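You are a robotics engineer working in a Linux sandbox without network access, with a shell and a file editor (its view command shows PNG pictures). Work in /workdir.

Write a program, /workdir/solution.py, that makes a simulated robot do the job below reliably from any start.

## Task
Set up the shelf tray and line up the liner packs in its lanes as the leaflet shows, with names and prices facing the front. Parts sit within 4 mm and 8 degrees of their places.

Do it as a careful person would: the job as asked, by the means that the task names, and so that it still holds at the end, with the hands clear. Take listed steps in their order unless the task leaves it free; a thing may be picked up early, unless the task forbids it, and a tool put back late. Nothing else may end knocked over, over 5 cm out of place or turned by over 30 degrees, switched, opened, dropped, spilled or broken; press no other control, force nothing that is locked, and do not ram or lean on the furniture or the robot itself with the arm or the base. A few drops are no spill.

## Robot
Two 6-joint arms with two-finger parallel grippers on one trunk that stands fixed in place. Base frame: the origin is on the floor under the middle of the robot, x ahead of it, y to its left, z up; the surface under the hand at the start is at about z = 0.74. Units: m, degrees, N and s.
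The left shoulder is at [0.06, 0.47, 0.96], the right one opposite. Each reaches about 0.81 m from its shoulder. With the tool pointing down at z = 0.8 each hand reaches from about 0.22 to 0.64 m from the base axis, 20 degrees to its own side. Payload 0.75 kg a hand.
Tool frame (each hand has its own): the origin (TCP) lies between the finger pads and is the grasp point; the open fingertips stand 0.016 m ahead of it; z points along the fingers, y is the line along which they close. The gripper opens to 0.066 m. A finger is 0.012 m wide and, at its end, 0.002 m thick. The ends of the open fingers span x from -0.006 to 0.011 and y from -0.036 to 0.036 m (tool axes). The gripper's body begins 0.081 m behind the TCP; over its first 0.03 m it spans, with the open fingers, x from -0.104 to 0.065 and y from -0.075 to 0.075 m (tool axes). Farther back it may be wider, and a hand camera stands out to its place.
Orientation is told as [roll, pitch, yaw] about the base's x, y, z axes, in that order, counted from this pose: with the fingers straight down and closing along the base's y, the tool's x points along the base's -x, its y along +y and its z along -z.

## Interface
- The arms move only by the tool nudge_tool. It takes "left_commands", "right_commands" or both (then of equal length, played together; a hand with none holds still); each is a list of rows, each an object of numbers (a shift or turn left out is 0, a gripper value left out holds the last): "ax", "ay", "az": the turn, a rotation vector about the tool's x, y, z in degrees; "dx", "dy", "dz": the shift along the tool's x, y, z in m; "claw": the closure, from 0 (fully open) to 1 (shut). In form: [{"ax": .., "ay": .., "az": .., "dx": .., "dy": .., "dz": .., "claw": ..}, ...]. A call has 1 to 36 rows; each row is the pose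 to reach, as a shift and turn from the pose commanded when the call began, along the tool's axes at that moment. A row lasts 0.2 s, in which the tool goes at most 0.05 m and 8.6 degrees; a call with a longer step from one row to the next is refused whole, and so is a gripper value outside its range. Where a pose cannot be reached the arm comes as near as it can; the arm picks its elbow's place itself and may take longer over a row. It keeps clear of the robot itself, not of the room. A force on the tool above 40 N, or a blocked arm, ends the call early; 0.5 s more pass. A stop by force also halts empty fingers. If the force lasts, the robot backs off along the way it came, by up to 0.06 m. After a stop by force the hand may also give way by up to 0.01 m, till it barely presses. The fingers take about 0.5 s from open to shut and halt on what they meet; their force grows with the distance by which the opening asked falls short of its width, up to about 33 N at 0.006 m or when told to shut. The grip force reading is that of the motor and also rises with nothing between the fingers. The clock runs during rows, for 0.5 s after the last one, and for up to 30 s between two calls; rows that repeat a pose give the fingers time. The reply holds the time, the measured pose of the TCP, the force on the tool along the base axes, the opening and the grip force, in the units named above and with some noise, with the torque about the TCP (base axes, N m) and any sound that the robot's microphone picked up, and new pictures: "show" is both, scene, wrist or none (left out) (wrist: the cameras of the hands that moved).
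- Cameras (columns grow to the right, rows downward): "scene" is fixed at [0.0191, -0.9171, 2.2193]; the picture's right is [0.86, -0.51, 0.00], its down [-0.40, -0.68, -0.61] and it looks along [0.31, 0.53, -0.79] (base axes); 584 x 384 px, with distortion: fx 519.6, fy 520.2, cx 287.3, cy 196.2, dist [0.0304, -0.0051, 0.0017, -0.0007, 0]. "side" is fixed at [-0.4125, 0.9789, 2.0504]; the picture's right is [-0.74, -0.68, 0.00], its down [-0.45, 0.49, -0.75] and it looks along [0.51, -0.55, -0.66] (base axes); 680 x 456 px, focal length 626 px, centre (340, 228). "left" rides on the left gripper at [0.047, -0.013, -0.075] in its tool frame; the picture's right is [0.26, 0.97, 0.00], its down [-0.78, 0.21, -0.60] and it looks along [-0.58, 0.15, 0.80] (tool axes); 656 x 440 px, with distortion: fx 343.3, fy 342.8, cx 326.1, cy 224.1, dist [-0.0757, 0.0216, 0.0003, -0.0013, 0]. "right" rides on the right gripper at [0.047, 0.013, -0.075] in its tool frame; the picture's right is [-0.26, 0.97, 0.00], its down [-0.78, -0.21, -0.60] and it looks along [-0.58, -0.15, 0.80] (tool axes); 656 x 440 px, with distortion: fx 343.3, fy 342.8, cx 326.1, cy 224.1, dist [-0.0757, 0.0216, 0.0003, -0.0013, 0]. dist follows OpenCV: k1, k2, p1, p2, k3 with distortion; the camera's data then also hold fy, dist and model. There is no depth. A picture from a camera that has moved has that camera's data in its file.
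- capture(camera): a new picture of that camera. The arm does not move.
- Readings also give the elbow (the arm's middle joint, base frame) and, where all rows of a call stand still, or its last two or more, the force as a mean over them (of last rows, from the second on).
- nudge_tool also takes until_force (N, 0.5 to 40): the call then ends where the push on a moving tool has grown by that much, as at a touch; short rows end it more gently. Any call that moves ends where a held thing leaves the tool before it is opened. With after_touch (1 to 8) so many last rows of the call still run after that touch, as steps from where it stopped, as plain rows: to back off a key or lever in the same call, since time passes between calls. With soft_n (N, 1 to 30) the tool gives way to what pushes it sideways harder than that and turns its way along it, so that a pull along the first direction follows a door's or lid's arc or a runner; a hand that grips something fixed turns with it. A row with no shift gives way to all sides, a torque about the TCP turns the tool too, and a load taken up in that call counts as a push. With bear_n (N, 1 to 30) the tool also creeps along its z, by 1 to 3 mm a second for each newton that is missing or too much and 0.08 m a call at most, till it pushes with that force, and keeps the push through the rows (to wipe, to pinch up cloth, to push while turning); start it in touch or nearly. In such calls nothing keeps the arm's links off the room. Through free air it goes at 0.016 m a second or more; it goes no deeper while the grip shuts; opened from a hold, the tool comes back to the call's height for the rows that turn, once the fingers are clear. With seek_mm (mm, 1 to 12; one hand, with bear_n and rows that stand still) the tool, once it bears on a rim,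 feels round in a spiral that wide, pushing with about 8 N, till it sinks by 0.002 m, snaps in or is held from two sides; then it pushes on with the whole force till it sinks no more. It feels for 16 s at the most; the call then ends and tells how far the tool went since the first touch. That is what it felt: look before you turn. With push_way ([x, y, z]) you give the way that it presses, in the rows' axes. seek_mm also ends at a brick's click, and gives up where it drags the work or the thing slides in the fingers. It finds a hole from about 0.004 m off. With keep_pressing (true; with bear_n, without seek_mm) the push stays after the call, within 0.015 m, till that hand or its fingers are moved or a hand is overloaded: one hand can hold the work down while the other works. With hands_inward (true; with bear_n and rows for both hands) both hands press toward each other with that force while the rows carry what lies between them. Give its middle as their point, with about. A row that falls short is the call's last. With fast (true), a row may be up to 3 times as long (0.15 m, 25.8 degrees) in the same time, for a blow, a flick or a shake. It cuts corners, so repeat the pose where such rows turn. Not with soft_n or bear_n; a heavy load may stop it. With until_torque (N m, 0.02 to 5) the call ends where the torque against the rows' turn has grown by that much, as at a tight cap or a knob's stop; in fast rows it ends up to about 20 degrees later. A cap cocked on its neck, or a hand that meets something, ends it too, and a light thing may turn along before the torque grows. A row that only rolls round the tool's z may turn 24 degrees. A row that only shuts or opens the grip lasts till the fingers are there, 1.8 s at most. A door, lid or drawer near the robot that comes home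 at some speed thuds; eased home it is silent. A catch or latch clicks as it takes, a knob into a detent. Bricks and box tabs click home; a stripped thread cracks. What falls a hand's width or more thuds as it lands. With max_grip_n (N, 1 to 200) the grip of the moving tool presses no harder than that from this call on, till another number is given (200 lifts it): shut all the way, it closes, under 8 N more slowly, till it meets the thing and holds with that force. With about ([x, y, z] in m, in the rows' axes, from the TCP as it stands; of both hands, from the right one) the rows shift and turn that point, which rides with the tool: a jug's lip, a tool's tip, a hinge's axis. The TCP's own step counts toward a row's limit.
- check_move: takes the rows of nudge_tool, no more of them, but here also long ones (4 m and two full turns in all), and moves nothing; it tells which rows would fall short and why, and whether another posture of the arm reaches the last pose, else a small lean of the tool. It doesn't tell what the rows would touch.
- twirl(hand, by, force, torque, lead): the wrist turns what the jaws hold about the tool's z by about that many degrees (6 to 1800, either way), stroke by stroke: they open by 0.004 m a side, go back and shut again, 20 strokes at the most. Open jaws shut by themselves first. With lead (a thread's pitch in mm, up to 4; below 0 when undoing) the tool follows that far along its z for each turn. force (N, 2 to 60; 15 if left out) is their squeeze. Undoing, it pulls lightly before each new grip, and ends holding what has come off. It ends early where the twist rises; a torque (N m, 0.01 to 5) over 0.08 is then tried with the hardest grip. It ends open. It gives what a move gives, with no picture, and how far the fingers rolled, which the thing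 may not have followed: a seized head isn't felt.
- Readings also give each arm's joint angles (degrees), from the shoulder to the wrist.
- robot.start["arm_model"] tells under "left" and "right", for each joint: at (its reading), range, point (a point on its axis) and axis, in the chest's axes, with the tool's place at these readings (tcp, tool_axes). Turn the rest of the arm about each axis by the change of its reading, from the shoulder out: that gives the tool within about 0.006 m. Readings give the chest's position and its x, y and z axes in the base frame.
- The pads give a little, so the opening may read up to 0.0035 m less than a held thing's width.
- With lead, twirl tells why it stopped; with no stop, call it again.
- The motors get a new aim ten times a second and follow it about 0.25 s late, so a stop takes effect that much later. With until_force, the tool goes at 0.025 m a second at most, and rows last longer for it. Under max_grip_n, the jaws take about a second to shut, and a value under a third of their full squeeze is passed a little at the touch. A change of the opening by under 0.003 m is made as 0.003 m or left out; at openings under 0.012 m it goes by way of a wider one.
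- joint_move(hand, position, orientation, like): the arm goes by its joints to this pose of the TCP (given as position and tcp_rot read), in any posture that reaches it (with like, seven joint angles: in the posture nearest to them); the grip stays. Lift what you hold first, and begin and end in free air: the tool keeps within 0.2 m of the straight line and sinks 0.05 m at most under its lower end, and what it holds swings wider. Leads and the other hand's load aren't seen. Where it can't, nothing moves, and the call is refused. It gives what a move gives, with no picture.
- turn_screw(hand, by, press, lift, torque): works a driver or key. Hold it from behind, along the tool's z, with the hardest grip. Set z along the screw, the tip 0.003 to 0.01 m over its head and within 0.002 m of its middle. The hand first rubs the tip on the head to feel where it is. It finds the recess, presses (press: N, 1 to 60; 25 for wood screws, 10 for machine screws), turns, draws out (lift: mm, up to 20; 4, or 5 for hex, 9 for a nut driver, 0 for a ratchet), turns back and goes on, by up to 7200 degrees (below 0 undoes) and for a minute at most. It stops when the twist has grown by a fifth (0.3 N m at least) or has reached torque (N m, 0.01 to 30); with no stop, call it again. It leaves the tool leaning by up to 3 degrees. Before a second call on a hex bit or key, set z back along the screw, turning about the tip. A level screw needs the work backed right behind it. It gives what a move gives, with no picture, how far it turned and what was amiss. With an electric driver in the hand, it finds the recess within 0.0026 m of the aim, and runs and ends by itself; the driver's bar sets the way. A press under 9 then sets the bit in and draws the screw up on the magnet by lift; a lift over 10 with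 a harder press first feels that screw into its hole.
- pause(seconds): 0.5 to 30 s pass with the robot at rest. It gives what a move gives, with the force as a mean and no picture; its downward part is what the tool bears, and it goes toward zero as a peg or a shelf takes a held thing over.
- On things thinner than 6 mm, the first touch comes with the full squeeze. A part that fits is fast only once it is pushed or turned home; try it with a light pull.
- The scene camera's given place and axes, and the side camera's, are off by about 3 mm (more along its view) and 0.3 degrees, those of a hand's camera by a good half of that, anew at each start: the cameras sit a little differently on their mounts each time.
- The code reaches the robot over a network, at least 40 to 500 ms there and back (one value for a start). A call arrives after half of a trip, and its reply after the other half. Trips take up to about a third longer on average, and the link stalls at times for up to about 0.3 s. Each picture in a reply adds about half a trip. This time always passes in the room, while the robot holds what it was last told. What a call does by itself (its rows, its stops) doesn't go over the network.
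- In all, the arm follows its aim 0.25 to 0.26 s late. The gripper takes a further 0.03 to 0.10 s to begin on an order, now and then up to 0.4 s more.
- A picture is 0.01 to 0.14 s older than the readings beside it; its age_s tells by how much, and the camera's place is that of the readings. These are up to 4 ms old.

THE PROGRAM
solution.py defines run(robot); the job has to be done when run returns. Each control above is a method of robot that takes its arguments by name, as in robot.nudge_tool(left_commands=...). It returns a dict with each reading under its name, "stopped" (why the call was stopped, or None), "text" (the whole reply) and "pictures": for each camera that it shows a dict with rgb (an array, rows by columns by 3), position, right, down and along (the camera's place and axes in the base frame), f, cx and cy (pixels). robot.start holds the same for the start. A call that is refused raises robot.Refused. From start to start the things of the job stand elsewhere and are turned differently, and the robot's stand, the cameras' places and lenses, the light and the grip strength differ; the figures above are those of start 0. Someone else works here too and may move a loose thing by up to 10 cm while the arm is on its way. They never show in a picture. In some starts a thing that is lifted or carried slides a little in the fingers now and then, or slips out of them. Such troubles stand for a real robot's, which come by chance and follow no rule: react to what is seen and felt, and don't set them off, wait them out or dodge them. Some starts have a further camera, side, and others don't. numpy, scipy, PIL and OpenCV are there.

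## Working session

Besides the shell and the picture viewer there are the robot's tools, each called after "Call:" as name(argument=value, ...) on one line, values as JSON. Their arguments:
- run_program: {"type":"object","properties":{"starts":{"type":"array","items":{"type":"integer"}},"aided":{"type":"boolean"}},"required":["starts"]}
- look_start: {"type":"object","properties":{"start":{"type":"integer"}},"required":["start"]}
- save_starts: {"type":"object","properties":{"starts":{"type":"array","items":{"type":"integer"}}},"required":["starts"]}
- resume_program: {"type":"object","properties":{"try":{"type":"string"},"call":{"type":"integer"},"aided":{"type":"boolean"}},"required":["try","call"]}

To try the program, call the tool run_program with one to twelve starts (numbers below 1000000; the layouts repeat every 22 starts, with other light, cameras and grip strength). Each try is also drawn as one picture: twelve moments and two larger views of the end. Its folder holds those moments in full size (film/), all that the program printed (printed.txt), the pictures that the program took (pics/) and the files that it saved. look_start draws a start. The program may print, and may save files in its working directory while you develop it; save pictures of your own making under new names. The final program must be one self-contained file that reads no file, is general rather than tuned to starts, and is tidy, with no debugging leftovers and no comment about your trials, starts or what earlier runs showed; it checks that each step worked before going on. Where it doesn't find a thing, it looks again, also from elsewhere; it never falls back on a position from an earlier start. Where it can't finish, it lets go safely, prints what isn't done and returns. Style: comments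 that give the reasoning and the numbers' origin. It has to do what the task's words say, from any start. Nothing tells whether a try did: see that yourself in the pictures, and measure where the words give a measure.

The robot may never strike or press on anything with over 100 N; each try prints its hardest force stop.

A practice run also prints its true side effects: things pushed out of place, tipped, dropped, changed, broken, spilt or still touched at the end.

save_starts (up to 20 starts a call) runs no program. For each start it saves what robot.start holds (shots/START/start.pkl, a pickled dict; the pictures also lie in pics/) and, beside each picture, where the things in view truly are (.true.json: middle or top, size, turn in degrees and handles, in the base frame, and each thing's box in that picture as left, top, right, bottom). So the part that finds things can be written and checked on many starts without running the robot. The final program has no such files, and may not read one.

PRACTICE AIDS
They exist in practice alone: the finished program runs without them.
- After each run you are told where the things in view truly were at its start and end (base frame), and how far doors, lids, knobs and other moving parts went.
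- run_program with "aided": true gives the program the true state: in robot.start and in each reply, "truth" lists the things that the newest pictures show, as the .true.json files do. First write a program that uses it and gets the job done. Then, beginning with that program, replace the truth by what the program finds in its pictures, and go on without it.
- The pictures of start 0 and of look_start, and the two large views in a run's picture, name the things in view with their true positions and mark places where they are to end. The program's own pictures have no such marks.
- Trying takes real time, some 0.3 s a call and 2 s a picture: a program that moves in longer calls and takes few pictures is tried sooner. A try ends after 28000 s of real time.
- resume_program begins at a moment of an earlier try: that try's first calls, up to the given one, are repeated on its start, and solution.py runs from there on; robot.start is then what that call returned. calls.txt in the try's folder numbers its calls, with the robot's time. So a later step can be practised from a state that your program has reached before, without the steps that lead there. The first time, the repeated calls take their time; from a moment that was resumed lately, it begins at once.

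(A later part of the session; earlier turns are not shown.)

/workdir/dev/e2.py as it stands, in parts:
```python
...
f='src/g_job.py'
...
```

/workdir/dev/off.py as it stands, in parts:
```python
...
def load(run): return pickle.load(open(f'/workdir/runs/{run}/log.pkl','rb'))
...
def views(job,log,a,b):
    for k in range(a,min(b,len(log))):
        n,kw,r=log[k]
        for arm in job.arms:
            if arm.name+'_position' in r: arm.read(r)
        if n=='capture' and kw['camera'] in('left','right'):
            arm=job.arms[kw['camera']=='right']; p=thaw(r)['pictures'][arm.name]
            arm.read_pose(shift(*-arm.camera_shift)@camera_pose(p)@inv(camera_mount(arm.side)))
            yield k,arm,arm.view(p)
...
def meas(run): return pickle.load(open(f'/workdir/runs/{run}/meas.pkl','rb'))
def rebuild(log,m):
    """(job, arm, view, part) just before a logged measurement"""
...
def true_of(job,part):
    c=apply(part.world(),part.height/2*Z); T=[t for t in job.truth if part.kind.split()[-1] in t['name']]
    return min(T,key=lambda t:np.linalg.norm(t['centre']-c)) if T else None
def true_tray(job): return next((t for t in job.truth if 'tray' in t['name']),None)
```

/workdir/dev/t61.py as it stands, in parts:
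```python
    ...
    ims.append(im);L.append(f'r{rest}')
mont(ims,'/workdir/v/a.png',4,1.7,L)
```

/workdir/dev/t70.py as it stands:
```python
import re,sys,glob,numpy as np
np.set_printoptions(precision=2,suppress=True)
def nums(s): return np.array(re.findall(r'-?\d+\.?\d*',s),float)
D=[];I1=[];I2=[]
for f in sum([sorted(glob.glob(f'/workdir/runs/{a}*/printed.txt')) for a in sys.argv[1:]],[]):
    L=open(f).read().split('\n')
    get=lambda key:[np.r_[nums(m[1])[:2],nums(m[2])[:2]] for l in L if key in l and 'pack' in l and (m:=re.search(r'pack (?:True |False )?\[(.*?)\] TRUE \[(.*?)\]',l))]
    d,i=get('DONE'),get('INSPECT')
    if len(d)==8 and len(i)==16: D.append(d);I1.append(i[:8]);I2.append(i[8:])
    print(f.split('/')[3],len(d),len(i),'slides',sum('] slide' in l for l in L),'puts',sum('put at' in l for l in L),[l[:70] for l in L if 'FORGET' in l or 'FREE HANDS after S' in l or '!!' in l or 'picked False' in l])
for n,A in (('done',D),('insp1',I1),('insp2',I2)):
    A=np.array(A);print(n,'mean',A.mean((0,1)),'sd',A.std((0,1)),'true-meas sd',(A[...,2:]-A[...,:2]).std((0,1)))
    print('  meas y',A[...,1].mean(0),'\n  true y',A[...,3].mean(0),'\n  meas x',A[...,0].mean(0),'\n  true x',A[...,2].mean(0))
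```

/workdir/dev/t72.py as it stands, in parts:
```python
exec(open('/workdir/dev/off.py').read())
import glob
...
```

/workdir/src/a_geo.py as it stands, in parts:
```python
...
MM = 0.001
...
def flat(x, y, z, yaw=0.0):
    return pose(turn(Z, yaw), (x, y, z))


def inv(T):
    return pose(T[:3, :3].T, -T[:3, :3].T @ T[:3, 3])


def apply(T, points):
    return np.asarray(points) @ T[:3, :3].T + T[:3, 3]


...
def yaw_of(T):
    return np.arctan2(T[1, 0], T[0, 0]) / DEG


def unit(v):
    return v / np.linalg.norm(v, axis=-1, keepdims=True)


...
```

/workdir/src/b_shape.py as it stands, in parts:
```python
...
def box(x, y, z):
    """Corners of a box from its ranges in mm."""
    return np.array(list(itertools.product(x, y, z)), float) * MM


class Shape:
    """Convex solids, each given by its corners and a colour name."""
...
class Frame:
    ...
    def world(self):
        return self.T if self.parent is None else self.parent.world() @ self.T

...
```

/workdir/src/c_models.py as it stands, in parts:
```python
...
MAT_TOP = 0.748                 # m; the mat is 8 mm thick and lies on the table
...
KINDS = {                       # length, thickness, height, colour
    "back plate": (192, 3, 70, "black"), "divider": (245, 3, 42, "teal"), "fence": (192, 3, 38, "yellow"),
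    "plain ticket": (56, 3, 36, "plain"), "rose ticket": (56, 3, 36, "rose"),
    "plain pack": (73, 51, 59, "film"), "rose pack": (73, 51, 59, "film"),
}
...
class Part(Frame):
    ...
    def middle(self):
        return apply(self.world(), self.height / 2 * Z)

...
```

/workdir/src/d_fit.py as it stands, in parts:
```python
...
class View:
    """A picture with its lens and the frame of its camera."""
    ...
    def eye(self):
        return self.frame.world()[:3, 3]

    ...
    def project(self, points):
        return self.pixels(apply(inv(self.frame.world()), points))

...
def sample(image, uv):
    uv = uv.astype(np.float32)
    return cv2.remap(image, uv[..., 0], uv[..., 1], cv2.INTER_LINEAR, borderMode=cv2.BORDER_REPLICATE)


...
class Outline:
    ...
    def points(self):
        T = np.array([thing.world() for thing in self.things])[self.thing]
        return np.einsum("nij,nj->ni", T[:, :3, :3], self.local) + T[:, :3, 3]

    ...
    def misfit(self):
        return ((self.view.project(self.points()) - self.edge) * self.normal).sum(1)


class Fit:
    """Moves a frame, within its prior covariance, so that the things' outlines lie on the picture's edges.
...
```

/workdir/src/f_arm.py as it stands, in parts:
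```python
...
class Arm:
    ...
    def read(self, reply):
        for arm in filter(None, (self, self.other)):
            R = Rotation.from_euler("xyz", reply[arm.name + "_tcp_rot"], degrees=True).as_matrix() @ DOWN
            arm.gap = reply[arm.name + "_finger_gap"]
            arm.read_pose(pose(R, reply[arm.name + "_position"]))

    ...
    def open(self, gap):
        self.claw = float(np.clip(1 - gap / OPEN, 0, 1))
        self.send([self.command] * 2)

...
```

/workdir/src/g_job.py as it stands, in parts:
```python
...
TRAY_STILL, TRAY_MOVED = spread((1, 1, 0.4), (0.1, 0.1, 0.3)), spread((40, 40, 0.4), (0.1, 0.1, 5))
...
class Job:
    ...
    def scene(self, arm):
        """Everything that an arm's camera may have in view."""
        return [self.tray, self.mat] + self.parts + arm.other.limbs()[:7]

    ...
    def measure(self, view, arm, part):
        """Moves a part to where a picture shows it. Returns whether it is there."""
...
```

```bash
cd /workdir; ls shots | tr '\n' ' '; ls shots/3 shots/3/pics; python3 - <<'E'
import json
d=json.load(open('/workdir/shots/3/pics/'+[f for f in __import__('os').listdir('/workdir/shots/3/pics') if f.endswith('scene.true.json')][0]))
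print(json.dumps(d)[:3000])
E
```

```text
0 1 10 11 12 13 14 15 16 17 18 19 2 3 4 5 6 7 8 9 shots/3:
pics
start.pkl

shots/3/pics:
000_left.json
000_left.png
000_left.true.json
000_right.json
000_right.png
000_right.true.json
000_scene.json
000_scene.png
000_scene.true.json
000_side.json
000_side.png
000_side.true.json
{"time_s": 0.0, "things": [{"name": "lane divider", "centre": [0.588, -0.16, 0.769], "size": [0.003, 0.245, 0.042], "yaw": -90.0, "tilt": 0, "foot_top_z": [0.748, 0.79], "box": [242, 127, 300, 152]}, {"name": "lane divider", "centre": [0.588, -0.21, 0.769], "size": [0.003, 0.245, 0.042], "yaw": -90.0, "tilt": 0, "foot_top_z": [0.748, 0.79], "box": [247, 120, 304, 143]}, {"name": "lane divider", "centre": [0.588, -0.26, 0.769], "size": [0.003, 0.245, 0.042], "yaw": -90.0, "tilt": 0, "foot_top_z": [0.748, 0.79], "box": [253, 112, 309, 136]}, {"name": "tall back plate", "centre": [0.588, -0.314, 0.783], "size": [0.192, 0.003, 0.07], "yaw": 0.0, "tilt": 2, "foot_top_z": [0.748, 0.818], "box": [265, 101, 308, 126]}, {"name": "low front fence", "centre": [0.588, -0.37, 0.767], "size": [0.192, 0.003, 0.038], "yaw": 0.0, "tilt": 0, "foot_top_z": [0.748, 0.786], "box": [270, 99, 312, 118]}, {"name": "plain liner pack", "centre": [0.658, 0.375, 0.778], "size": [0.073, 0.051, 0.059], "yaw": -86.0, "tilt": 0, "foot_top_z": [0.748, 0.807], "box": [162, 226, 190, 256]}, {"name": "plain liner pack", "centre": [0.658, 0.165, 0.778], "size": [0.073, 0.051, 0.059], "yaw": -86.0, "tilt": 0, "foot_top_z": [0.748, 0.807], "box": [199, 178, 223, 205]}, {"name": "plain liner pack", "centre": [0.553, 0.27, 0.778], "size": [0.073, 0.051, 0.059], "yaw": -90.0, "tilt": 0, "foot_top_z": [0.748, 0.807], "box": [210, 211, 236, 240]}, {"name": "plain liner pack", "centre": [0.448, 0.27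, 0.778], "size": [0.073, 0.051, 0.059], "yaw": -93.0, "tilt": 0, "foot_top_z": [0.748, 0.807], "box": [241, 221, 265, 252]}, {"name": "price ticket", "centre": [0.418, -0.31, 0.766], "size": [0.056, 0.003, 0.036], "yaw": -90.0, "tilt": 0, "foot_top_z": [0.748, 0.784], "box": [321, 120, 327, 135]}, {"name": "rose liner pack", "centre": [0.658, 0.27, 0.778], "size": [0.073, 0.051, 0.059], "yaw": -96.0, "tilt": 0, "foot_top_z": [0.748, 0.807], "box": [181, 200, 208, 230]}, {"name": "rose liner pack", "centre": [0.553, 0.375, 0.778], "size": [0.073, 0.051, 0.059], "yaw": -92.0, "tilt": 0, "foot_top_z": [0.748, 0.807], "box": [191, 236, 220, 267]}, {"name": "rose liner pack", "centre": [0.552, 0.145, 0.778], "size": [0.073, 0.051, 0.059], "yaw": 173.0, "tilt": 0, "foot_top_z": [0.748, 0.807], "box": [229, 184, 256, 210]}, {"name": "rose liner pack", "centre": [0.448, 0.165, 0.778], "size": [0.073, 0.051, 0.059], "yaw": -96.0, "tilt": 0, "foot_top_z": [0.748, 0.807], "box": [256, 197, 279, 225]}, {"name": "price ticket", "centre": [0.418, -0.2, 0.766], "size": [0.056, 0.003, 0.036], "yaw": -90.0, "tilt": 0, "foot_top_z": [0.748, 0.784], "box": [312, 137, 318, 153]}, {"name": "shelf tray", "centre": [0.55, 0.0, 0.757], "size": [0.204, 0.291, 0.018], "yaw": -90.0, "tilt": 0, "foot_top_z": [0.748, 0.766], "box": [213, 143, 308, 206]}]}
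```

View /workdir/start0/pics/000_scene.png

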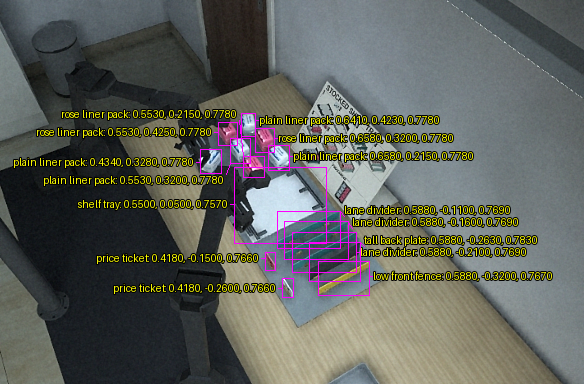

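```bash
cd /workdir; cat > dev/t73.py <<'E'
exec(open('/workdir/dev/off.py').read())
import json
tiles=[]
for s in range(20):
    st=pickle.load(open(f'/workdir/shots/{s}/start.pkl','rb'))
    tr=json.load(open(f'/workdir/shots/{s}/pics/000_scene.true.json'))['things']
    tray=next(t for t in tr if 'tray' in t['name'])
    y0=tray['centre'][1]
    u,v=np.meshgrid(np.linspace(205,-205,300),np.linspace(1,0,210))
    P=np.dstack([0.552+(178+80*v)*MM,y0+u*MM,MAT_TOP+(-8+273*v)*MM])
    best=None
    cam='side' if 'side' in st['pictures'] else 'scene'
    view=View(st['pictures'][cam]); im=sample(np.asarray(st['pictures'][cam]['rgb'],np.float32),view.project(P))
    im=np.clip(im*230/np.percentile(im,95),0,255).astype('uint8')[...,::-1].copy()
    cv2.putText(im,f'{s} {cam}',(3,14),0,.5,(0,0,255),2); tiles.append(im)
cv2.imwrite('/workdir/v/a.png',np.vstack([np.hstack(tiles[i:i+5]) for i in range(0,20,5)]))
E
python3 dev/t73.py
```

```text
Traceback (most recent call last):
  File "/workdir/dev/t73.py", line 7, in <module>
    tray=next(t for t in tr if 'tray' in t['name'])
StopIteration
```

View /workdir/v/a.png

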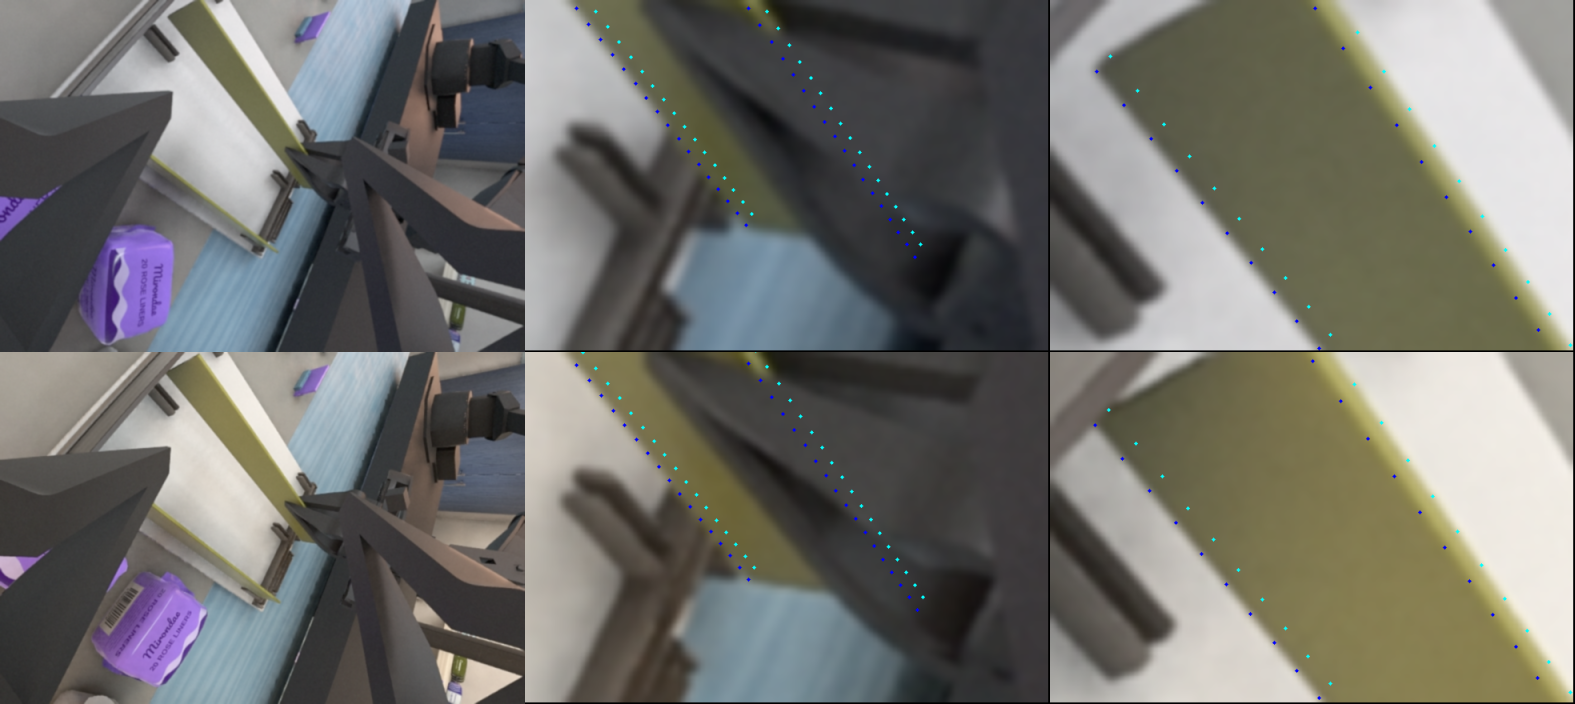

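```bash
cd /workdir; python3 - <<'E'
s=open('dev/t73.py').read()
s=s.replace("""    tray=next(t for t in tr if 'tray' in t['name'])
    y0=tray['centre'][1]""","""    tr=sum([json.load(open(f))['things'] for f in glob.glob(f'/workdir/shots/{s}/pics/*.true.json')],[])
    y0=max(t['centre'][1] for t in tr if 'divider' in t['name'])+.16""")
open('dev/t73.py','w').write(s)
E
python3 dev/t73.py
```

```text
(no output)
```

View /workdir/v/a.png

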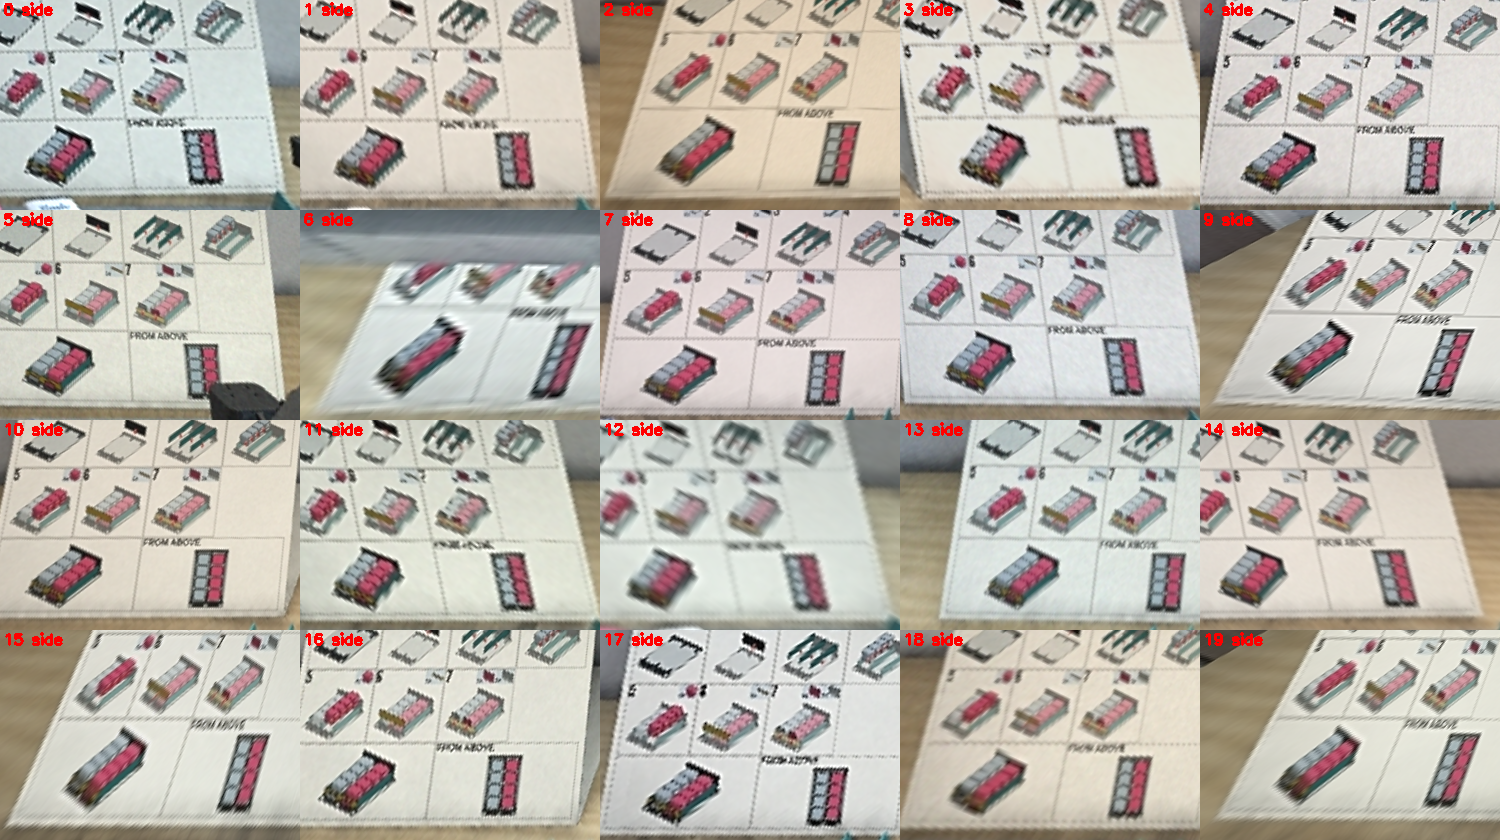

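```bash
cd /workdir; cat > dev/t74.py <<'E'
exec(open('/workdir/dev/off.py').read())
np.set_printoptions(precision=2)
import collections
def shape(kind,standing,top,bottom):
    length, thickness, height, colour = KINDS[kind]
    x, y = np.array([-0.5, 0.5]) * length, np.array([-0.5, 0.5]) * thickness
    solids=[(np.r_[box(x,y*bottom,(0,)),box(x,y,(3,height-5)),box(x,y*top,(height,))],colour)]
    if standing: solids.append((box(x * 1.005, y * 1.2, (0, 10)), "film"))
    return Shape(solids)
cases=[]
for run in [f.split('/')[-1] for a in sys.argv[1:] for f in sorted(glob.glob(f'/workdir/runs/{a}*'))]:
    log=load(run);M=meas(run)
    for m in M:
        if m['part'] is None or not m['ok']: continue
        kind,T,tag,_=m['before']['parts'][m['part']]
        if kind not in('divider','fence','back plate') or tag is None: continue
        job,arm,view,part=rebuild(log,m)
        tr=true_tray(job)
        if not tr: continue
        cases.append((run,m['call'],job,arm,view,part,part.T.copy(),tag,tr))
    del log
print(len(cases))
for top in (1,0.5,0,-1):
    R=collections.defaultdict(list)
    for run,call,job,arm,view,part,T0,tag,tr in cases:
        part.T=T0.copy()
        if top>=0: part.shape=shape(part.kind,False,top,1)
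        else:
            length, thickness, height, colour = KINDS[part.kind]
            x, y = np.array([-0.5, 0.5]) * length, np.array([-0.5, 0.5]) * thickness
            part.shape=Shape([(box(x,y,(0,height-0.7)),colour)])
        if not job.measure(view,arm,part): continue
        t=true_of(job,part)
        if t is None: continue
        W=part.world(); c=part.middle()
        e=(c-job.tray.T[:3,3]+job.tray.T[2,3]*Z)-(np.array(t['centre'])-np.r_[tr['centre'][:2],0])
        if np.linalg.norm(e)>.012: continue
        n=W[:3,1]*np.sign(W[:3,1]@(c-view.eye()))     # away from the camera
        lean=np.degrees(np.arcsin(n[2]))
        R[part.kind,'held' if tag in(0,1) else 'in'].append((e@n/MM,e[2]/MM,lean,t['tilt'],abs(unit(c-view.eye())@n)))
    print('top',top)
    for k,v in sorted(R.items()): v=np.array(v); print('  ',k,len(v),'mean',v.mean(0),'sd',v.std(0))
E
python3 dev/t74.py 030 029
```

```text
187
top 1
   ('back plate', 'held') 12 mean [ 0.53 -1.12 -0.16  1.    0.61] sd [0.86 1.98 0.22 1.47 0.07]
   ('back plate', 'in') 29 mean [-0.09 -0.54  0.59  0.31  0.45] sd [0.72 0.05 0.86 0.46 0.16]
   ('divider', 'held') 71 mean [ 0.97 -0.35  0.65  1.2   0.55] sd [0.67 0.77 1.15 1.43 0.1 ]
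   ('divider', 'in') 48 mean [ 1.25 -0.47 -0.57  2.42  0.56] sd [0.61 0.05 2.42 2.43 0.09]
   ('fence', 'held') 12 mean [ 0.4   0.1  -1.97  6.33  0.41] sd [0.51 0.79 5.43 0.47 0.17]
   ('fence', 'in') 14 mean [ 0.25 -0.48 -2.11  4.86  0.37] sd [0.99 0.04 2.95 0.35 0.09]
top 0.5
   ('back plate', 'held') 12 mean [ 0.54 -0.77 -0.17  1.    0.61] sd [0.83 1.77 0.22 1.47 0.07]
   ('back plate', 'in') 30 mean [ 0.16 -0.51  0.17  0.33  0.46] sd [0.7  0.05 0.98 0.47 0.15]
   ('divider', 'held') 71 mean [ 0.88  0.22 -0.14  1.2   0.56] sd [0.67 0.72 1.17 1.43 0.1 ]
   ('divider', 'in') 48 mean [ 1.62 -0.46 -1.63  2.42  0.57] sd [0.62 0.05 2.42 2.43 0.09]
   ('fence', 'held') 12 mean [ 0.46  0.72 -2.29  6.33  0.42] sd [0.47 0.8  5.33 0.47 0.17]
   ('fence', 'in') 14 mean [ 0.88 -0.48 -2.44  4.86  0.38] sd [1.01 0.03 2.32 0.35 0.09]
top 0
   ('back plate', 'held') 12 mean [ 0.58 -0.58 -0.19  1.    0.62] sd [0.8  1.66 0.24 1.47 0.07]
   ('back plate', 'in') 30 mean [ 0.39 -0.5  -0.19  0.33  0.47] sd [0.67 0.03 1.11 0.47 0.15]
   ('divider', 'held') 71 mean [ 0.78  0.78 -0.95  1.2   0.57] sd [0.66 0.68 1.2  1.43 0.1 ]
   ('divider', 'in') 48 mean [ 1.99 -0.47 -2.67  2.42  0.59] sd [0.61 0.05 2.42 2.43 0.09]
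   ('fence', 'held') 12 mean [ 0.51  1.19 -2.49  6.33  0.42] sd [0.53 0.92 5.53 0.47 0.17]
   ('fence', 'in') 14 mean [ 1.51 -0.49 -2.75  4.86  0.38] sd [1.05 0.02 1.7  0.35 0.09]
top -1
   ('back plate', 'held') 12 mean [ 0.53 -0.83 -0.16  1.    0.61] sd [0.84 1.8  0.2  1.47 0.07]
   ('back plate', 'in') 30 mean [ 0.06 -0.52  0.39  0.33  0.46] sd [0.71 0.04 0.8  0.47 0.16]
   ('divider', 'held') 71 mean [ 0.89  0.11 -0.01  1.2   0.55] sd [0.66 0.75 1.14 1.43 0.1 ]
   ('divider', 'in') 48 mean [ 1.55 -0.46 -1.43  2.42  0.57] sd [0.63 0.05 2.49 2.43 0.09]
   ('fence', 'held') 12 mean [ 0.42  0.53 -2.23  6.33  0.42] sd [0.5  0.63 5.47 0.47 0.17]
   ('fence', 'in') 14 mean [ 0.6  -0.47 -2.16  4.86  0.37] sd [1.04 0.03 2.73 0.35 0.09]
```

```bash
cd /workdir; cat > dev/t75.py <<'E'
exec(open('/workdir/dev/off.py').read())
np.set_printoptions(precision=2)
import collections
R=collections.defaultdict(list);n=0
for run in [f.split('/')[-1] for a in sys.argv[1:] for f in sorted(glob.glob(f'/workdir/runs/{a}*'))]:
    log=load(run);M=meas(run)
    for m in M:
        if m['part'] is None or not m['ok']: continue
        kind,T,tag,_=m['before']['parts'][m['part']]
        if kind!='divider' or tag is None: continue
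        job,arm,view,part=rebuild(log,m)
        f=Fit(view,[job.tray],job.scene(arm),job.tray,TRAY_STILL,least=.65)
        if not f.good: continue
        o=f.outline; r=o.misfit(); P=o.points(); d=np.linalg.norm(P-view.eye(),axis=1); r=r*d/view.f[0]/MM
        e=apply(inv(job.tray.T),view.eye()); s=np.sign(e[1])
        L=o.local/MM; n+=1
        # direction of the normal on the ground
        uv=view.project(P); dy=(view.project(P+job.tray.T[:3,1]*1e-4*-s)-uv); dy=(unit(dy)*o.normal).sum(1)
        for l,x,c,w in zip(L,r,o.clarity,dy):
            if c<.3 or abs(x)>2.5 or abs(w)<.6: continue
            R[(round(l[1]*-s),round(l[2]),'far' if w>0 else 'near')].append(x*np.sign(w))
print(n)
for k,v in sorted(R.items()):
    if len(v)>60: print(k,len(v),'model beyond picture (away from camera) by %.2f sd %.2f'%(np.mean(v),np.std(v)))
E
python3 dev/t75.py 030
```

```text
121
(-102, 5, 'near') 3299 model beyond picture (away from camera) by 0.32 sd 0.47
(-102, 6, 'near') 141 model beyond picture (away from camera) by -0.01 sd 0.22
(-93, 6, 'near') 1097 model beyond picture (away from camera) by -0.15 sd 0.38
(-84, 14, 'far') 571 model beyond picture (away from camera) by 0.19 sd 0.50
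(-77, 6, 'near') 200 model beyond picture (away from camera) by -0.16 sd 0.52
(-11, 15, 'far') 149 model beyond picture (away from camera) by 0.49 sd 0.60
(-5, 6, 'near') 1622 model beyond picture (away from camera) by -0.13 sd 0.25
(3, 18, 'far') 612 model beyond picture (away from camera) by 0.07 sd 0.34
(5, 14, 'far') 81 model beyond picture (away from camera) by 0.24 sd 0.31
(11, 6, 'near') 207 model beyond picture (away from camera) by -0.21 sd 0.28
(76, 18, 'far') 94 model beyond picture (away from camera) by 0.43 sd 0.44
(84, 6, 'near') 1260 model beyond picture (away from camera) by -0.15 sd 0.27
(102, 6, 'far') 3212 model beyond picture (away from camera) by -0.02 sd 0.27
```

```bash
cd /workdir; cat > dev/t76.py <<'E'
exec(open('/workdir/dev/off.py').read())
np.set_printoptions(precision=2)
import collections
R=collections.defaultdict(list);n=0
for run in [f.split('/')[-1] for a in sys.argv[1:] for f in sorted(glob.glob(f'/workdir/runs/{a}*'))]:
    log=load(run);M=meas(run)
    for m in M:
        if m['part'] is None or not m['ok']: continue
        kind,T,tag,_=m['before']['parts'][m['part']]
        if kind!='divider' or tag is None: continue
        job,arm,view,part=rebuild(log,m)
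        tr=true_tray(job)
        if not tr or not job.measure(view,arm,part): continue
        t=true_of(job,part)
        c=apply(inv(job.tray.T),part.middle())/MM
        Tt=flat(*tr['centre'][:2],MAT_TOP,tr['yaw']+90); ct=apply(inv(Tt),t['centre'])/MM
        e=apply(inv(job.tray.T),view.eye())/MM
        W=inv(job.tray.T)@part.world(); lean=np.degrees(np.arcsin(W[1,2]))
        print(run[-7:],m['call'],'held' if tag in(0,1) else 'in  ',arm.name[0],'est',c,'true',ct,'d %.1f'%(c-ct)[1],'lean %.1f'%lean,t['tilt'],'yaw %.1f %.1f'%(yaw_of(job.tray.T),tr['yaw']+90),'eye',e.round())
E
python3 dev/t76.py 030_start1[023]
```

```text
start10 176 held l est [  8.97 -89.23  63.08] true [  8. -88.  63.] d -1.2 lean 1.1 0 yaw -0.1 0.0 eye [103. 136. 240.]
start10 182 held l est [  9.35 -88.78  26.93] true [  9. -87.  27.] d -1.8 lean 1.2 0 yaw -0.1 0.0 eye [104. 135. 242.]
start10 186 in   l est [  9.31 -89.24  26.61] true [  9. -87.  27.] d -2.2 lean 1.5 0 yaw -0.1 0.0 eye [104. 135. 243.]
start10 188 in   l est [  9.28 -89.26  26.34] true [  9. -87.  27.] d -2.3 lean 1.7 0 yaw -0.0 0.0 eye [-110.  131.  338.]
start10 190 in   l est [  8.62 -89.13  26.62] true [  9. -87.  27.] d -2.1 lean 1.7 0 yaw -0.0 0.0 eye [ 33. 158. 339.]
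start10 192 in   l est [  8.62 -89.25  26.71] true [  9. -87.  27.] d -2.2 lean 1.5 0 yaw 0.0 0.0 eye [135. 188. 438.]
start10 196 in   l est [  9.02 -89.33  26.09] true [  9. -87.  27.] d -2.3 lean 1.7 0 yaw -0.0 0.0 eye [-84.  88. 266.]
start10 209 held r est [ 8.27 90.03 63.13] true [ 9. 90. 63.] d 0.0 lean -0.9 0 yaw 0.0 0.0 eye [ -41. -155.  362.]
start10 213 held r est [11.1  85.99 32.84] true [10. 85. 33.] d 1.0 lean -1.3 3 yaw 0.1 0.0 eye [ -41. -155.  363.]
start10 221 held r est [ 9.53 89.11 27.07] true [ 9. 88. 27.] d 1.1 lean -0.4 1 yaw 0.1 0.0 eye [ -41. -155.  364.]
start10 225 in   r est [ 8.62 90.4  27.05] true [ 9. 89. 27.] d 1.4 lean 2.4 4 yaw 0.0 0.0 eye [ -41. -155.  364.]
start10 243 held l est [ 7.96 -2.73 60.06] true [ 8. -2. 60.] d -0.7 lean 1.9 0 yaw 0.1 0.0 eye [163. 138. 238.]
start10 249 held l est [ 9.36 -0.32 31.82] true [10.  1. 33.] d -1.3 lean 1.1 3 yaw 0.0 0.0 eye [163. 138. 239.]
start10 255 held l est [10.69  1.14 31.61] true [12.  3. 33.] d -1.9 lean -0.2 3 yaw 0.0 0.0 eye [163. 138. 240.]
start10 263 held l est [10.29  3.52 33.32] true [10.  5. 34.] d -1.5 lean -1.0 4 yaw -0.0 0.0 eye [163. 138. 241.]
start10 267 held l est [ 7.77  0.28 60.39] true [ 8.  2. 61.] d -1.7 lean -0.4 2 yaw 0.0 0.0 eye [163. 139. 240.]
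start10 274 held l est [ 8.8  -0.95 26.07] true [ 9.  0. 27.] d -1.0 lean 0.7 1 yaw 0.0 0.0 eye [162. 140. 240.]
start10 278 in   l est [ 8.84 -1.84 26.67] true [ 9. -1. 27.] d -0.8 lean -1.8 4 yaw 0.0 0.0 eye [162. 140. 240.]
start10 294 held l est [  9.24 -89.61  62.35] true [  9. -89.  62.] d -0.6 lean 1.6 0 yaw -0.1 0.0 eye [-142.  190.  299.]
start10 299 held l est [  8.77 -88.7   26.99] true [  8. -87.  27.] d -1.7 lean 1.0 1 yaw -0.1 0.0 eye [-143.  190.  298.]
start10 303 in   l est [  8.59 -89.29  26.22] true [  8. -87.  27.] d -2.3 lean 1.7 0 yaw -0.1 0.0 eye [-143.  190.  298.]
start12 161 held l est [ 8.12 -0.28 62.4 ] true [ 8.  0. 63.] d -0.3 lean 1.4 0 yaw 0.4 0.0 eye [165. 139. 241.]
start12 167 held l est [ 8.75 -0.89 30.38] true [ 9.  1. 32.] d -1.9 lean 1.5 2 yaw 0.2 0.0 eye [164. 139. 242.]
start12 173 held l est [ 7.39  4.63 26.3 ] true [ 7.  6. 27.] d -1.4 lean -2.5 4 yaw 0.3 0.0 eye [164. 138. 243.]
start12 181 held l est [ 7.64  5.   26.31] true [ 7.  6. 27.] d -1.0 lean -0.9 2 yaw 0.3 0.0 eye [164. 138. 243.]
start12 185 held l est [ 8.23  0.91 61.18] true [ 8.  3. 62.] d -2.1 lean -0.1 2 yaw 0.2 0.0 eye [163. 140. 240.]
start12 192 held l est [ 8.46  1.6  30.15] true [ 9.  3. 32.] d -1.4 lean 0.4 2 yaw 0.3 0.0 eye [164. 139. 242.]
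start12 200 held l est [ 8.64 -0.97 26.07] true [ 9.  0. 27.] d -1.0 lean 0.5 1 yaw 0.2 0.0 eye [164. 139. 243.]
start12 204 in   l est [ 8.86 -2.05 26.6 ] true [ 9. -1. 27.] d -1.1 lean -3.3 5 yaw 0.2 0.0 eye [164. 139. 243.]
start12 206 in   l est [ 8.91 -2.06 26.62] true [ 9. -1. 27.] d -1.1 lean -3.3 5 yaw 0.2 0.0 eye [163. 140. 219.]
start12 208 in   l est [ 8.91 -1.88 26.77] true [ 9. -1. 27.] d -0.9 lean -3.0 5 yaw 0.2 0.0 eye [103. 183. 337.]
start12 210 in   l est [ 8.76 -1.97 26.6 ] true [ 9. -1. 27.] d -1.0 lean -2.9 5 yaw 0.3 0.0 eye [-39. 210. 338.]
start12 214 in   l est [ 8.57 -1.97 26.08] true [ 9. -1. 27.] d -1.0 lean -3.3 5 yaw 0.2 0.0 eye [-125.  105.  265.]
start12 228 held r est [ 7.9  90.51 61.04] true [ 7. 90. 61.] d 0.5 lean -1.3 0 yaw 0.3 0.0 eye [ 103. -135.  242.]
start12 235 held r est [ 8.94 89.04 26.31] true [ 8. 88. 27.] d 1.0 lean -1.5 0 yaw 0.3 0.0 eye [ 103. -134.  244.]
start12 239 in   r est [ 9.13 89.52 26.02] true [ 8. 88. 27.] d 1.5 lean -1.9 0 yaw 0.3 0.0 eye [ 103. -134.  244.]
start12 257 held l est [ 3.7  -2.91 41.02] true [ 4. -1. 42.] d -1.9 lean 2.0 0 yaw 0.3 0.0 eye [163. 139. 239.]
start12 261 held l est [ 8.53 -0.86 29.24] true [ 9.  2. 32.] d -2.9 lean 4.5 4 yaw 0.2 0.0 eye [163. 138. 240.]
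start12 265 in   l est [ 7.4   0.32 26.42] true [ 7.  1. 27.] d -0.7 lean 5.2 4 yaw 0.3 0.0 eye [163. 138. 240.]
start12 281 held l est [  7.2  -88.62  60.71] true [  7. -87.  61.] d -1.6 lean 1.6 0 yaw 0.2 0.0 eye [-144.  193.  296.]
start12 286 held l est [  9.24 -89.18  26.95] true [  9. -88.  27.] d -1.2 lean 0.5 1 yaw 0.1 0.0 eye [-144.  193.  296.]
start12 290 in   l est [  9.28 -88.64  26.9 ] true [  9. -87.  27.] d -1.6 lean 2.0 0 yaw 0.1 0.0 eye [-144.  193.  297.]
start13 158 held l est [  6.96 -89.28  62.24] true [  7. -88.  62.] d -1.3 lean 1.1 1 yaw 0.5 0.0 eye [137. 190. 299.]
start13 165 held l est [  8.15 -89.17  26.3 ] true [  9. -87.  27.] d -2.2 lean 1.2 0 yaw 0.5 0.0 eye [138. 190. 301.]
start13 169 in   l est [  8.05 -90.83  26.35] true [  9. -89.  27.] d -1.8 lean -3.1 5 yaw 0.6 0.0 eye [138. 190. 301.]
start13 171 in   l est [  8.3  -90.79  26.09] true [  9. -89.  27.] d -1.8 lean -2.9 5 yaw 0.5 0.0 eye [104. 131. 340.]
start13 173 in   l est [  9.09 -91.06  26.03] true [  9. -89.  27.] d -2.1 lean -2.8 5 yaw 0.5 0.0 eye [-106.  132.  339.]
start13 175 in   l est [  9.45 -91.27  26.04] true [  9. -89.  27.] d -2.3 lean -2.9 5 yaw 0.5 0.0 eye [-216.  131.  277.]
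start13 179 in   l est [  8.98 -90.73  25.86] true [  9. -89.  27.] d -1.7 lean -3.1 5 yaw 0.5 0.0 eye [-127.   52.  266.]
start13 192 held r est [ 9.06 88.28 63.38] true [ 8. 88. 63.] d 0.3 lean -0.9 0 yaw 0.6 0.0 eye [ -42. -155.  361.]
start13 196 held r est [ 9.59 88.64 26.88] true [ 8. 88. 27.] d 0.6 lean -1.2 0 yaw 0.6 0.0 eye [ -42. -155.  363.]
start13 200 in   r est [ 8.77 88.74 26.94] true [ 8. 88. 27.] d 0.7 lean -1.6 0 yaw 0.5 0.0 eye [ -41. -156.  364.]
start13 217 held l est [ 8.16 -1.59 61.  ] true [ 8.  0. 62.] d -1.6 lean 1.1 0 yaw 0.6 0.0 eye [165. 137. 239.]
start13 223 held l est [ 8.3  -0.77 25.98] true [ 8.  1. 27.] d -1.8 lean 1.7 0 yaw 0.5 0.0 eye [164. 137. 239.]
start13 227 in   l est [ 8.41 -0.46 26.64] true [ 8.  1. 27.] d -1.5 lean 1.7 0 yaw 0.5 0.0 eye [164. 137. 239.]
start13 243 held l est [  6.85 -88.65  60.9 ] true [  8. -87.  61.] d -1.6 lean 1.4 0 yaw 0.5 0.0 eye [138. 192. 297.]
start13 250 held l est [  7.93 -88.81  25.78] true [  9. -87.  27.] d -1.8 lean 0.9 0 yaw 0.6 0.0 eye [138. 191. 300.]
start13 254 in   l est [  7.86 -90.61  26.23] true [  9. -89.  27.] d -1.6 lean -2.9 5 yaw 0.6 0.0 eye [138. 191. 300.]
```

```bash
cd /workdir; python3 - <<'E'
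s=open('dev/t74.py').read()
a=s.index("for top in"); b=s.index("        if not job.measure")
s=s[:a]+'''for top,bottom in ((1,.3),(1,0),(.5,0),(0,0)):
    R=collections.defaultdict(list)
    for run,call,job,arm,view,part,T0,tag,tr in cases:
        part.T=T0.copy()
        part.shape=shape(part.kind,False,top,bottom)
'''+s[b:]
s=s.replace("print('top',top)","print('top',top,'bottom',bottom)").replace("(3,height-5)","(5,height-5)")
s=s.replace("R[part.kind,'held' if tag in(0,1) else 'in'].append((e@n/MM,e[2]/MM,lean,t['tilt'],abs(unit(c-view.eye())@n)))","R[part.kind,'held' if tag in(0,1) else 'in',arm.name[0] if part.kind=='divider' else ''].append((e@n/MM,e[2]/MM,lean if t['tilt']==0 else np.nan))")
s=s.replace("v.mean(0)","np.nanmean(v,0)").replace("v.std(0)","np.nanstd(v,0)")
open('dev/t74.py','w').write(s)
E
python3 dev/t74.py 030 029 2>/dev/null
```

```text
187
top 1 bottom 0.3
   ('back plate', 'held', '') 12 mean [ 0.45 -1.39 -0.27] sd [0.82 1.87 0.2 ]
   ('back plate', 'in', '') 30 mean [-0.17 -0.55  0.43] sd [0.8  0.05 0.61]
   ('divider', 'held', 'l') 58 mean [ 0.52 -0.43  0.11] sd [0.67 0.74 0.3 ]
   ('divider', 'held', 'r') 13 mean [ 0.31 -0.1  -0.07] sd [0.68 0.53 0.22]
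   ('divider', 'in', 'l') 42 mean [ 0.81 -0.51  0.01] sd [0.63 0.05 0.29]
   ('divider', 'in', 'r') 6 mean [ 0.72 -0.47  0.24] sd [0.37 0.05 0.17]
   ('fence', 'held', '') 12 mean [0.15 0.08  nan] sd [0.61 0.67  nan]
   ('fence', 'in', '') 14 mean [ 0.21 -0.48   nan] sd [0.98 0.05  nan]
top 1 bottom 0
   ('back plate', 'held', '') 12 mean [ 0.4  -1.58 -0.35] sd [0.84 1.93 0.21]
   ('back plate', 'in', '') 30 mean [-0.17 -0.55  0.44] sd [0.79 0.05 0.6 ]
   ('divider', 'held', 'l') 58 mean [ 0.31 -0.44 -0.45] sd [0.67 0.71 0.29]
   ('divider', 'held', 'r') 13 mean [ 0.12 -0.14 -0.58] sd [0.7  0.55 0.23]
   ('divider', 'in', 'l') 42 mean [ 0.62 -0.53 -0.61] sd [0.63 0.06 0.29]
   ('divider', 'in', 'r') 6 mean [ 0.51 -0.48 -0.42] sd [0.36 0.04 0.15]
   ('fence', 'held', '') 12 mean [0.05 0.02  nan] sd [0.7  0.65  nan]
   ('fence', 'in', '') 14 mean [ 0.21 -0.48   nan] sd [0.98 0.05  nan]
top 0.5 bottom 0
   ('back plate', 'held', '') 12 mean [ 0.4  -1.29 -0.35] sd [0.8  1.87 0.24]
   ('back plate', 'in', '') 27 mean [ 0.08 -0.51  0.03] sd [0.73 0.05 0.65]
   ('divider', 'held', 'l') 58 mean [ 0.22  0.12 -1.21] sd [0.67 0.69 0.28]
   ('divider', 'held', 'r') 13 mean [ 0.08  0.31 -1.36] sd [0.7  0.52 0.27]
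   ('divider', 'in', 'l') 42 mean [ 0.99 -0.53 -1.64] sd [0.64 0.07 0.29]
   ('divider', 'in', 'r') 6 mean [ 0.9  -0.5  -1.46] sd [0.35 0.06 0.15]
   ('fence', 'held', '') 11 mean [0.25 0.34  nan] sd [0.73 0.83  nan]
   ('fence', 'in', '') 14 mean [ 0.86 -0.49   nan] sd [1.02 0.02  nan]
top 0 bottom 0
   ('back plate', 'held', '') 12 mean [ 0.42 -1.17 -0.41] sd [0.79 1.95 0.26]
   ('back plate', 'in', '') 28 mean [ 0.34 -0.46 -0.31] sd [0.72 0.12 0.74]
   ('divider', 'held', 'l') 58 mean [ 0.11  0.67 -1.94] sd [0.65 0.7  0.31]
   ('divider', 'held', 'r') 13 mean [-0.01  0.77 -2.1 ] sd [0.74 0.56 0.35]
   ('divider', 'in', 'l') 42 mean [ 1.36 -0.54 -2.65] sd [0.64 0.07 0.28]
   ('divider', 'in', 'r') 6 mean [ 1.27 -0.5  -2.46] sd [0.37 0.1  0.17]
   ('fence', 'held', '') 12 mean [0.21 0.63  nan] sd [0.9  0.75  nan]
   ('fence', 'in', '') 14 mean [ 1.47 -0.49   nan] sd [1.06 0.02  nan]
```

```bash
cd /workdir; python3 dev/t70.py 030; grep -h "push\b\|DONE.*pack\|slide" runs/030_start13/printed.txt | cut -c1-170
```

```text
030_start10 8 16 slides 0 puts 18 ['  !! call 314 stopped: stopped in row 8 (left hand): the held thing le', '[314] FORGET plain pack[557,308,832,-103] held', '[328]   picked False gap 65.7', '[336] FORGET plain pack[537,332,748,-110] ', '[336]   picked False gap 65.7']
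030_start12 8 16 slides 1 puts 18 []
030_start13 8 16 slides 1 puts 19 ['[620] FORGET rose pack[649,323,748,-97] ', '[620]   picked False gap 66.0']
030_start14 8 16 slides 2 puts 19 ['[287]   picked False gap 66.0', '[295] FORGET plain pack[444,318,748,-93] ', '[295]   picked False gap 66.0', '[448] FORGET rose pack[637,336,748,-173] ', '[448] FORGET rose pack[444,212,748,-97] ', '[448] FORGET rose pack[549,424,748,-91] ', '[448] FORGET plain pack[736,118,747,119] ', '[448] FORGET rose pack[540,195,748,169] ', "[448] FREE HANDS after Stuck('the plain pack is out of reach')"]
030_start15 8 16 slides 1 puts 19 ['[394] FORGET plain pack[667,223,747,-85] ', '[394]   picked False gap 66.1']
030_start16 8 16 slides 3 puts 21 ['  !! call 256 stopped: stopped in row 10 (right hand): the force on th', '[277] FREE HANDS after Stuck("the divider doesn\'t go down")', '  !! call 516 stopped: stopped in row 7 (left hand): the held thing le', '[516] FORGET rose pack[550,245,829,-6] held', '[556] FORGET plain pack[660,221,748,-84] ', '[556]   picked False gap 65.9', '[570] FORGET plain pack[660,218,748,-82] ', '[570]   picked False gap 65.9', '[584] FORGET plain pack[660,217,748,-81] ', '[584]   picked False gap 65.9']
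done mean [ 0.31 -0.28  0.4  -0.7 ] sd [0.93 0.6  1.12 2.12] true-meas sd [0.61 2.06]
  meas y [-0.17  0.2  -0.58 -0.13 -0.5   0.05 -0.53 -0.6 ] 
  true y [-0.5   0.03 -0.27 -1.4  -3.   -0.13 -0.6   0.27] 
  meas x [ 0.22 -0.43  0.15  0.23  0.48  0.65  1.37 -0.18] 
  true x [ 0.2  -0.63  0.2   0.2   0.97  0.63  1.63 -0.03]
insp1 mean [ 0.43 -0.47  0.4  -0.28] sd [0.94 0.8  1.1  0.88] true-meas sd [0.63 0.56]
  meas y [-0.78 -0.23 -0.85 -0.28 -0.68 -0.25 -0.42 -0.27] 
  true y [-0.67 -0.13 -0.43 -0.07 -0.83 -0.13 -0.27  0.27] 
  meas x [ 0.1  -0.12  0.22  0.33  1.07  0.67  1.38 -0.2 ] 
  true x [ 0.2  -0.47  0.2   0.2   0.8   0.63  1.63 -0.03]
insp2 mean [ 0.2  -0.71  0.58 -1.12] sd [0.91 0.91 0.92 0.95] true-meas sd [0.54 0.53]
  meas y [-1.2  -0.77 -0.92 -0.43 -1.63 -0.8  -0.32  0.42] 
  true y [-1.67 -0.97 -1.27 -0.73 -2.   -1.13 -1.1  -0.07] 
  meas x [ 0.33 -0.28  0.32  0.53  0.13 -0.03  1.15 -0.53] 
  true x [ 0.7   0.2   0.53  0.7   0.8   0.63  1.3  -0.2 ]
[281] push left [ -0.2 -12.1   0.3   0.1  -0.1  -0.1] tip [  0.  -30.   29.5] tilt 0 lean -0 cam 0.2
[304] DONE plain pack [-0.2 -0.6  0.4  0.1  0.  -0. ] TRUE [-0.8 -1.   1. ] yaw -90.0 tilt 0 t 872.0
[327] push left [  1.6 -10.3   0.1   0.    0.1  -0.3] tip [  0.  -30.   29.5] tilt 0 lean -0 cam 0.2
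[362] DONE plain pack [ 1.4  0.1  1.2 -0.  -0.  -0.3] TRUE [1.2 0.2 1. ] yaw -90.0 tilt 0 t 1019.1
[388] push left [ -0.7 -12.1   0.1  -0.   -0.1  -0.6] tip [  0.  -30.   29.5] tilt 0 lean -0 cam 0.2
[411] DONE plain pack [-0.2 -0.4  0.1 -0.  -0.1 -0. ] TRUE [ 0.2 -0.6  1. ] yaw -90.0 tilt 0 t 1142.7
[459] push left [ 1.  -5.8  0.6 -0.  -0.1 -1.3] tip [  0.  -30.   29.5] tilt 0 lean 0 cam -0.4
[481] DONE plain pack [ 1.1 -0.8  1.1  0.  -0.   0.3] TRUE [ 1.2 -1.4  1. ] yaw -89.0 tilt 0 t 1318.5
[502] push left [  1.2 -11.4   0.2  -0.   -0.    0.4] tip [  0.  -30.   29.5] tilt 0 lean 0 cam -0.5
[515] DONE rose pack [ 1.4 -0.8  0.2 -0.1 -0.1  0.5] TRUE [ 0.8 -2.   1. ] yaw -89.0 tilt 0 t 1416.8
[540] push left [  0.6 -11.8  -0.    0.   -0.   -0.1] tip [  0.  -30.   29.5] tilt 0 lean -0 cam 0.3
[563] DONE rose pack [ 0.9 -0.6  0.3 -0.  -0.1  0.2] TRUE [ 0.8 -0.8  1. ] yaw -90.0 tilt 0 t 1540.9
[589] push left [  0.9 -12.    0.3  -0.   -0.1  -0.2] tip [  0.  -30.   29.5] tilt 0 lean -0 cam 0.2
[612] DONE rose pack [ 1.8 -0.5  0.  -0.  -0.  -0.1] TRUE [ 1.8 -0.6  1. ] yaw -89.0 tilt 0 t 1670.2
[646] slide [array([-1.6, -6.7,  0.1,  0. , -0.1, -0.3])]
[663] DONE rose pack [-0.1 -1.4  0.  -0.  -0.   0.9] TRUE [ 0.8 -0.4  1. ] yaw -89.0 tilt 0 t 1804.7
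```

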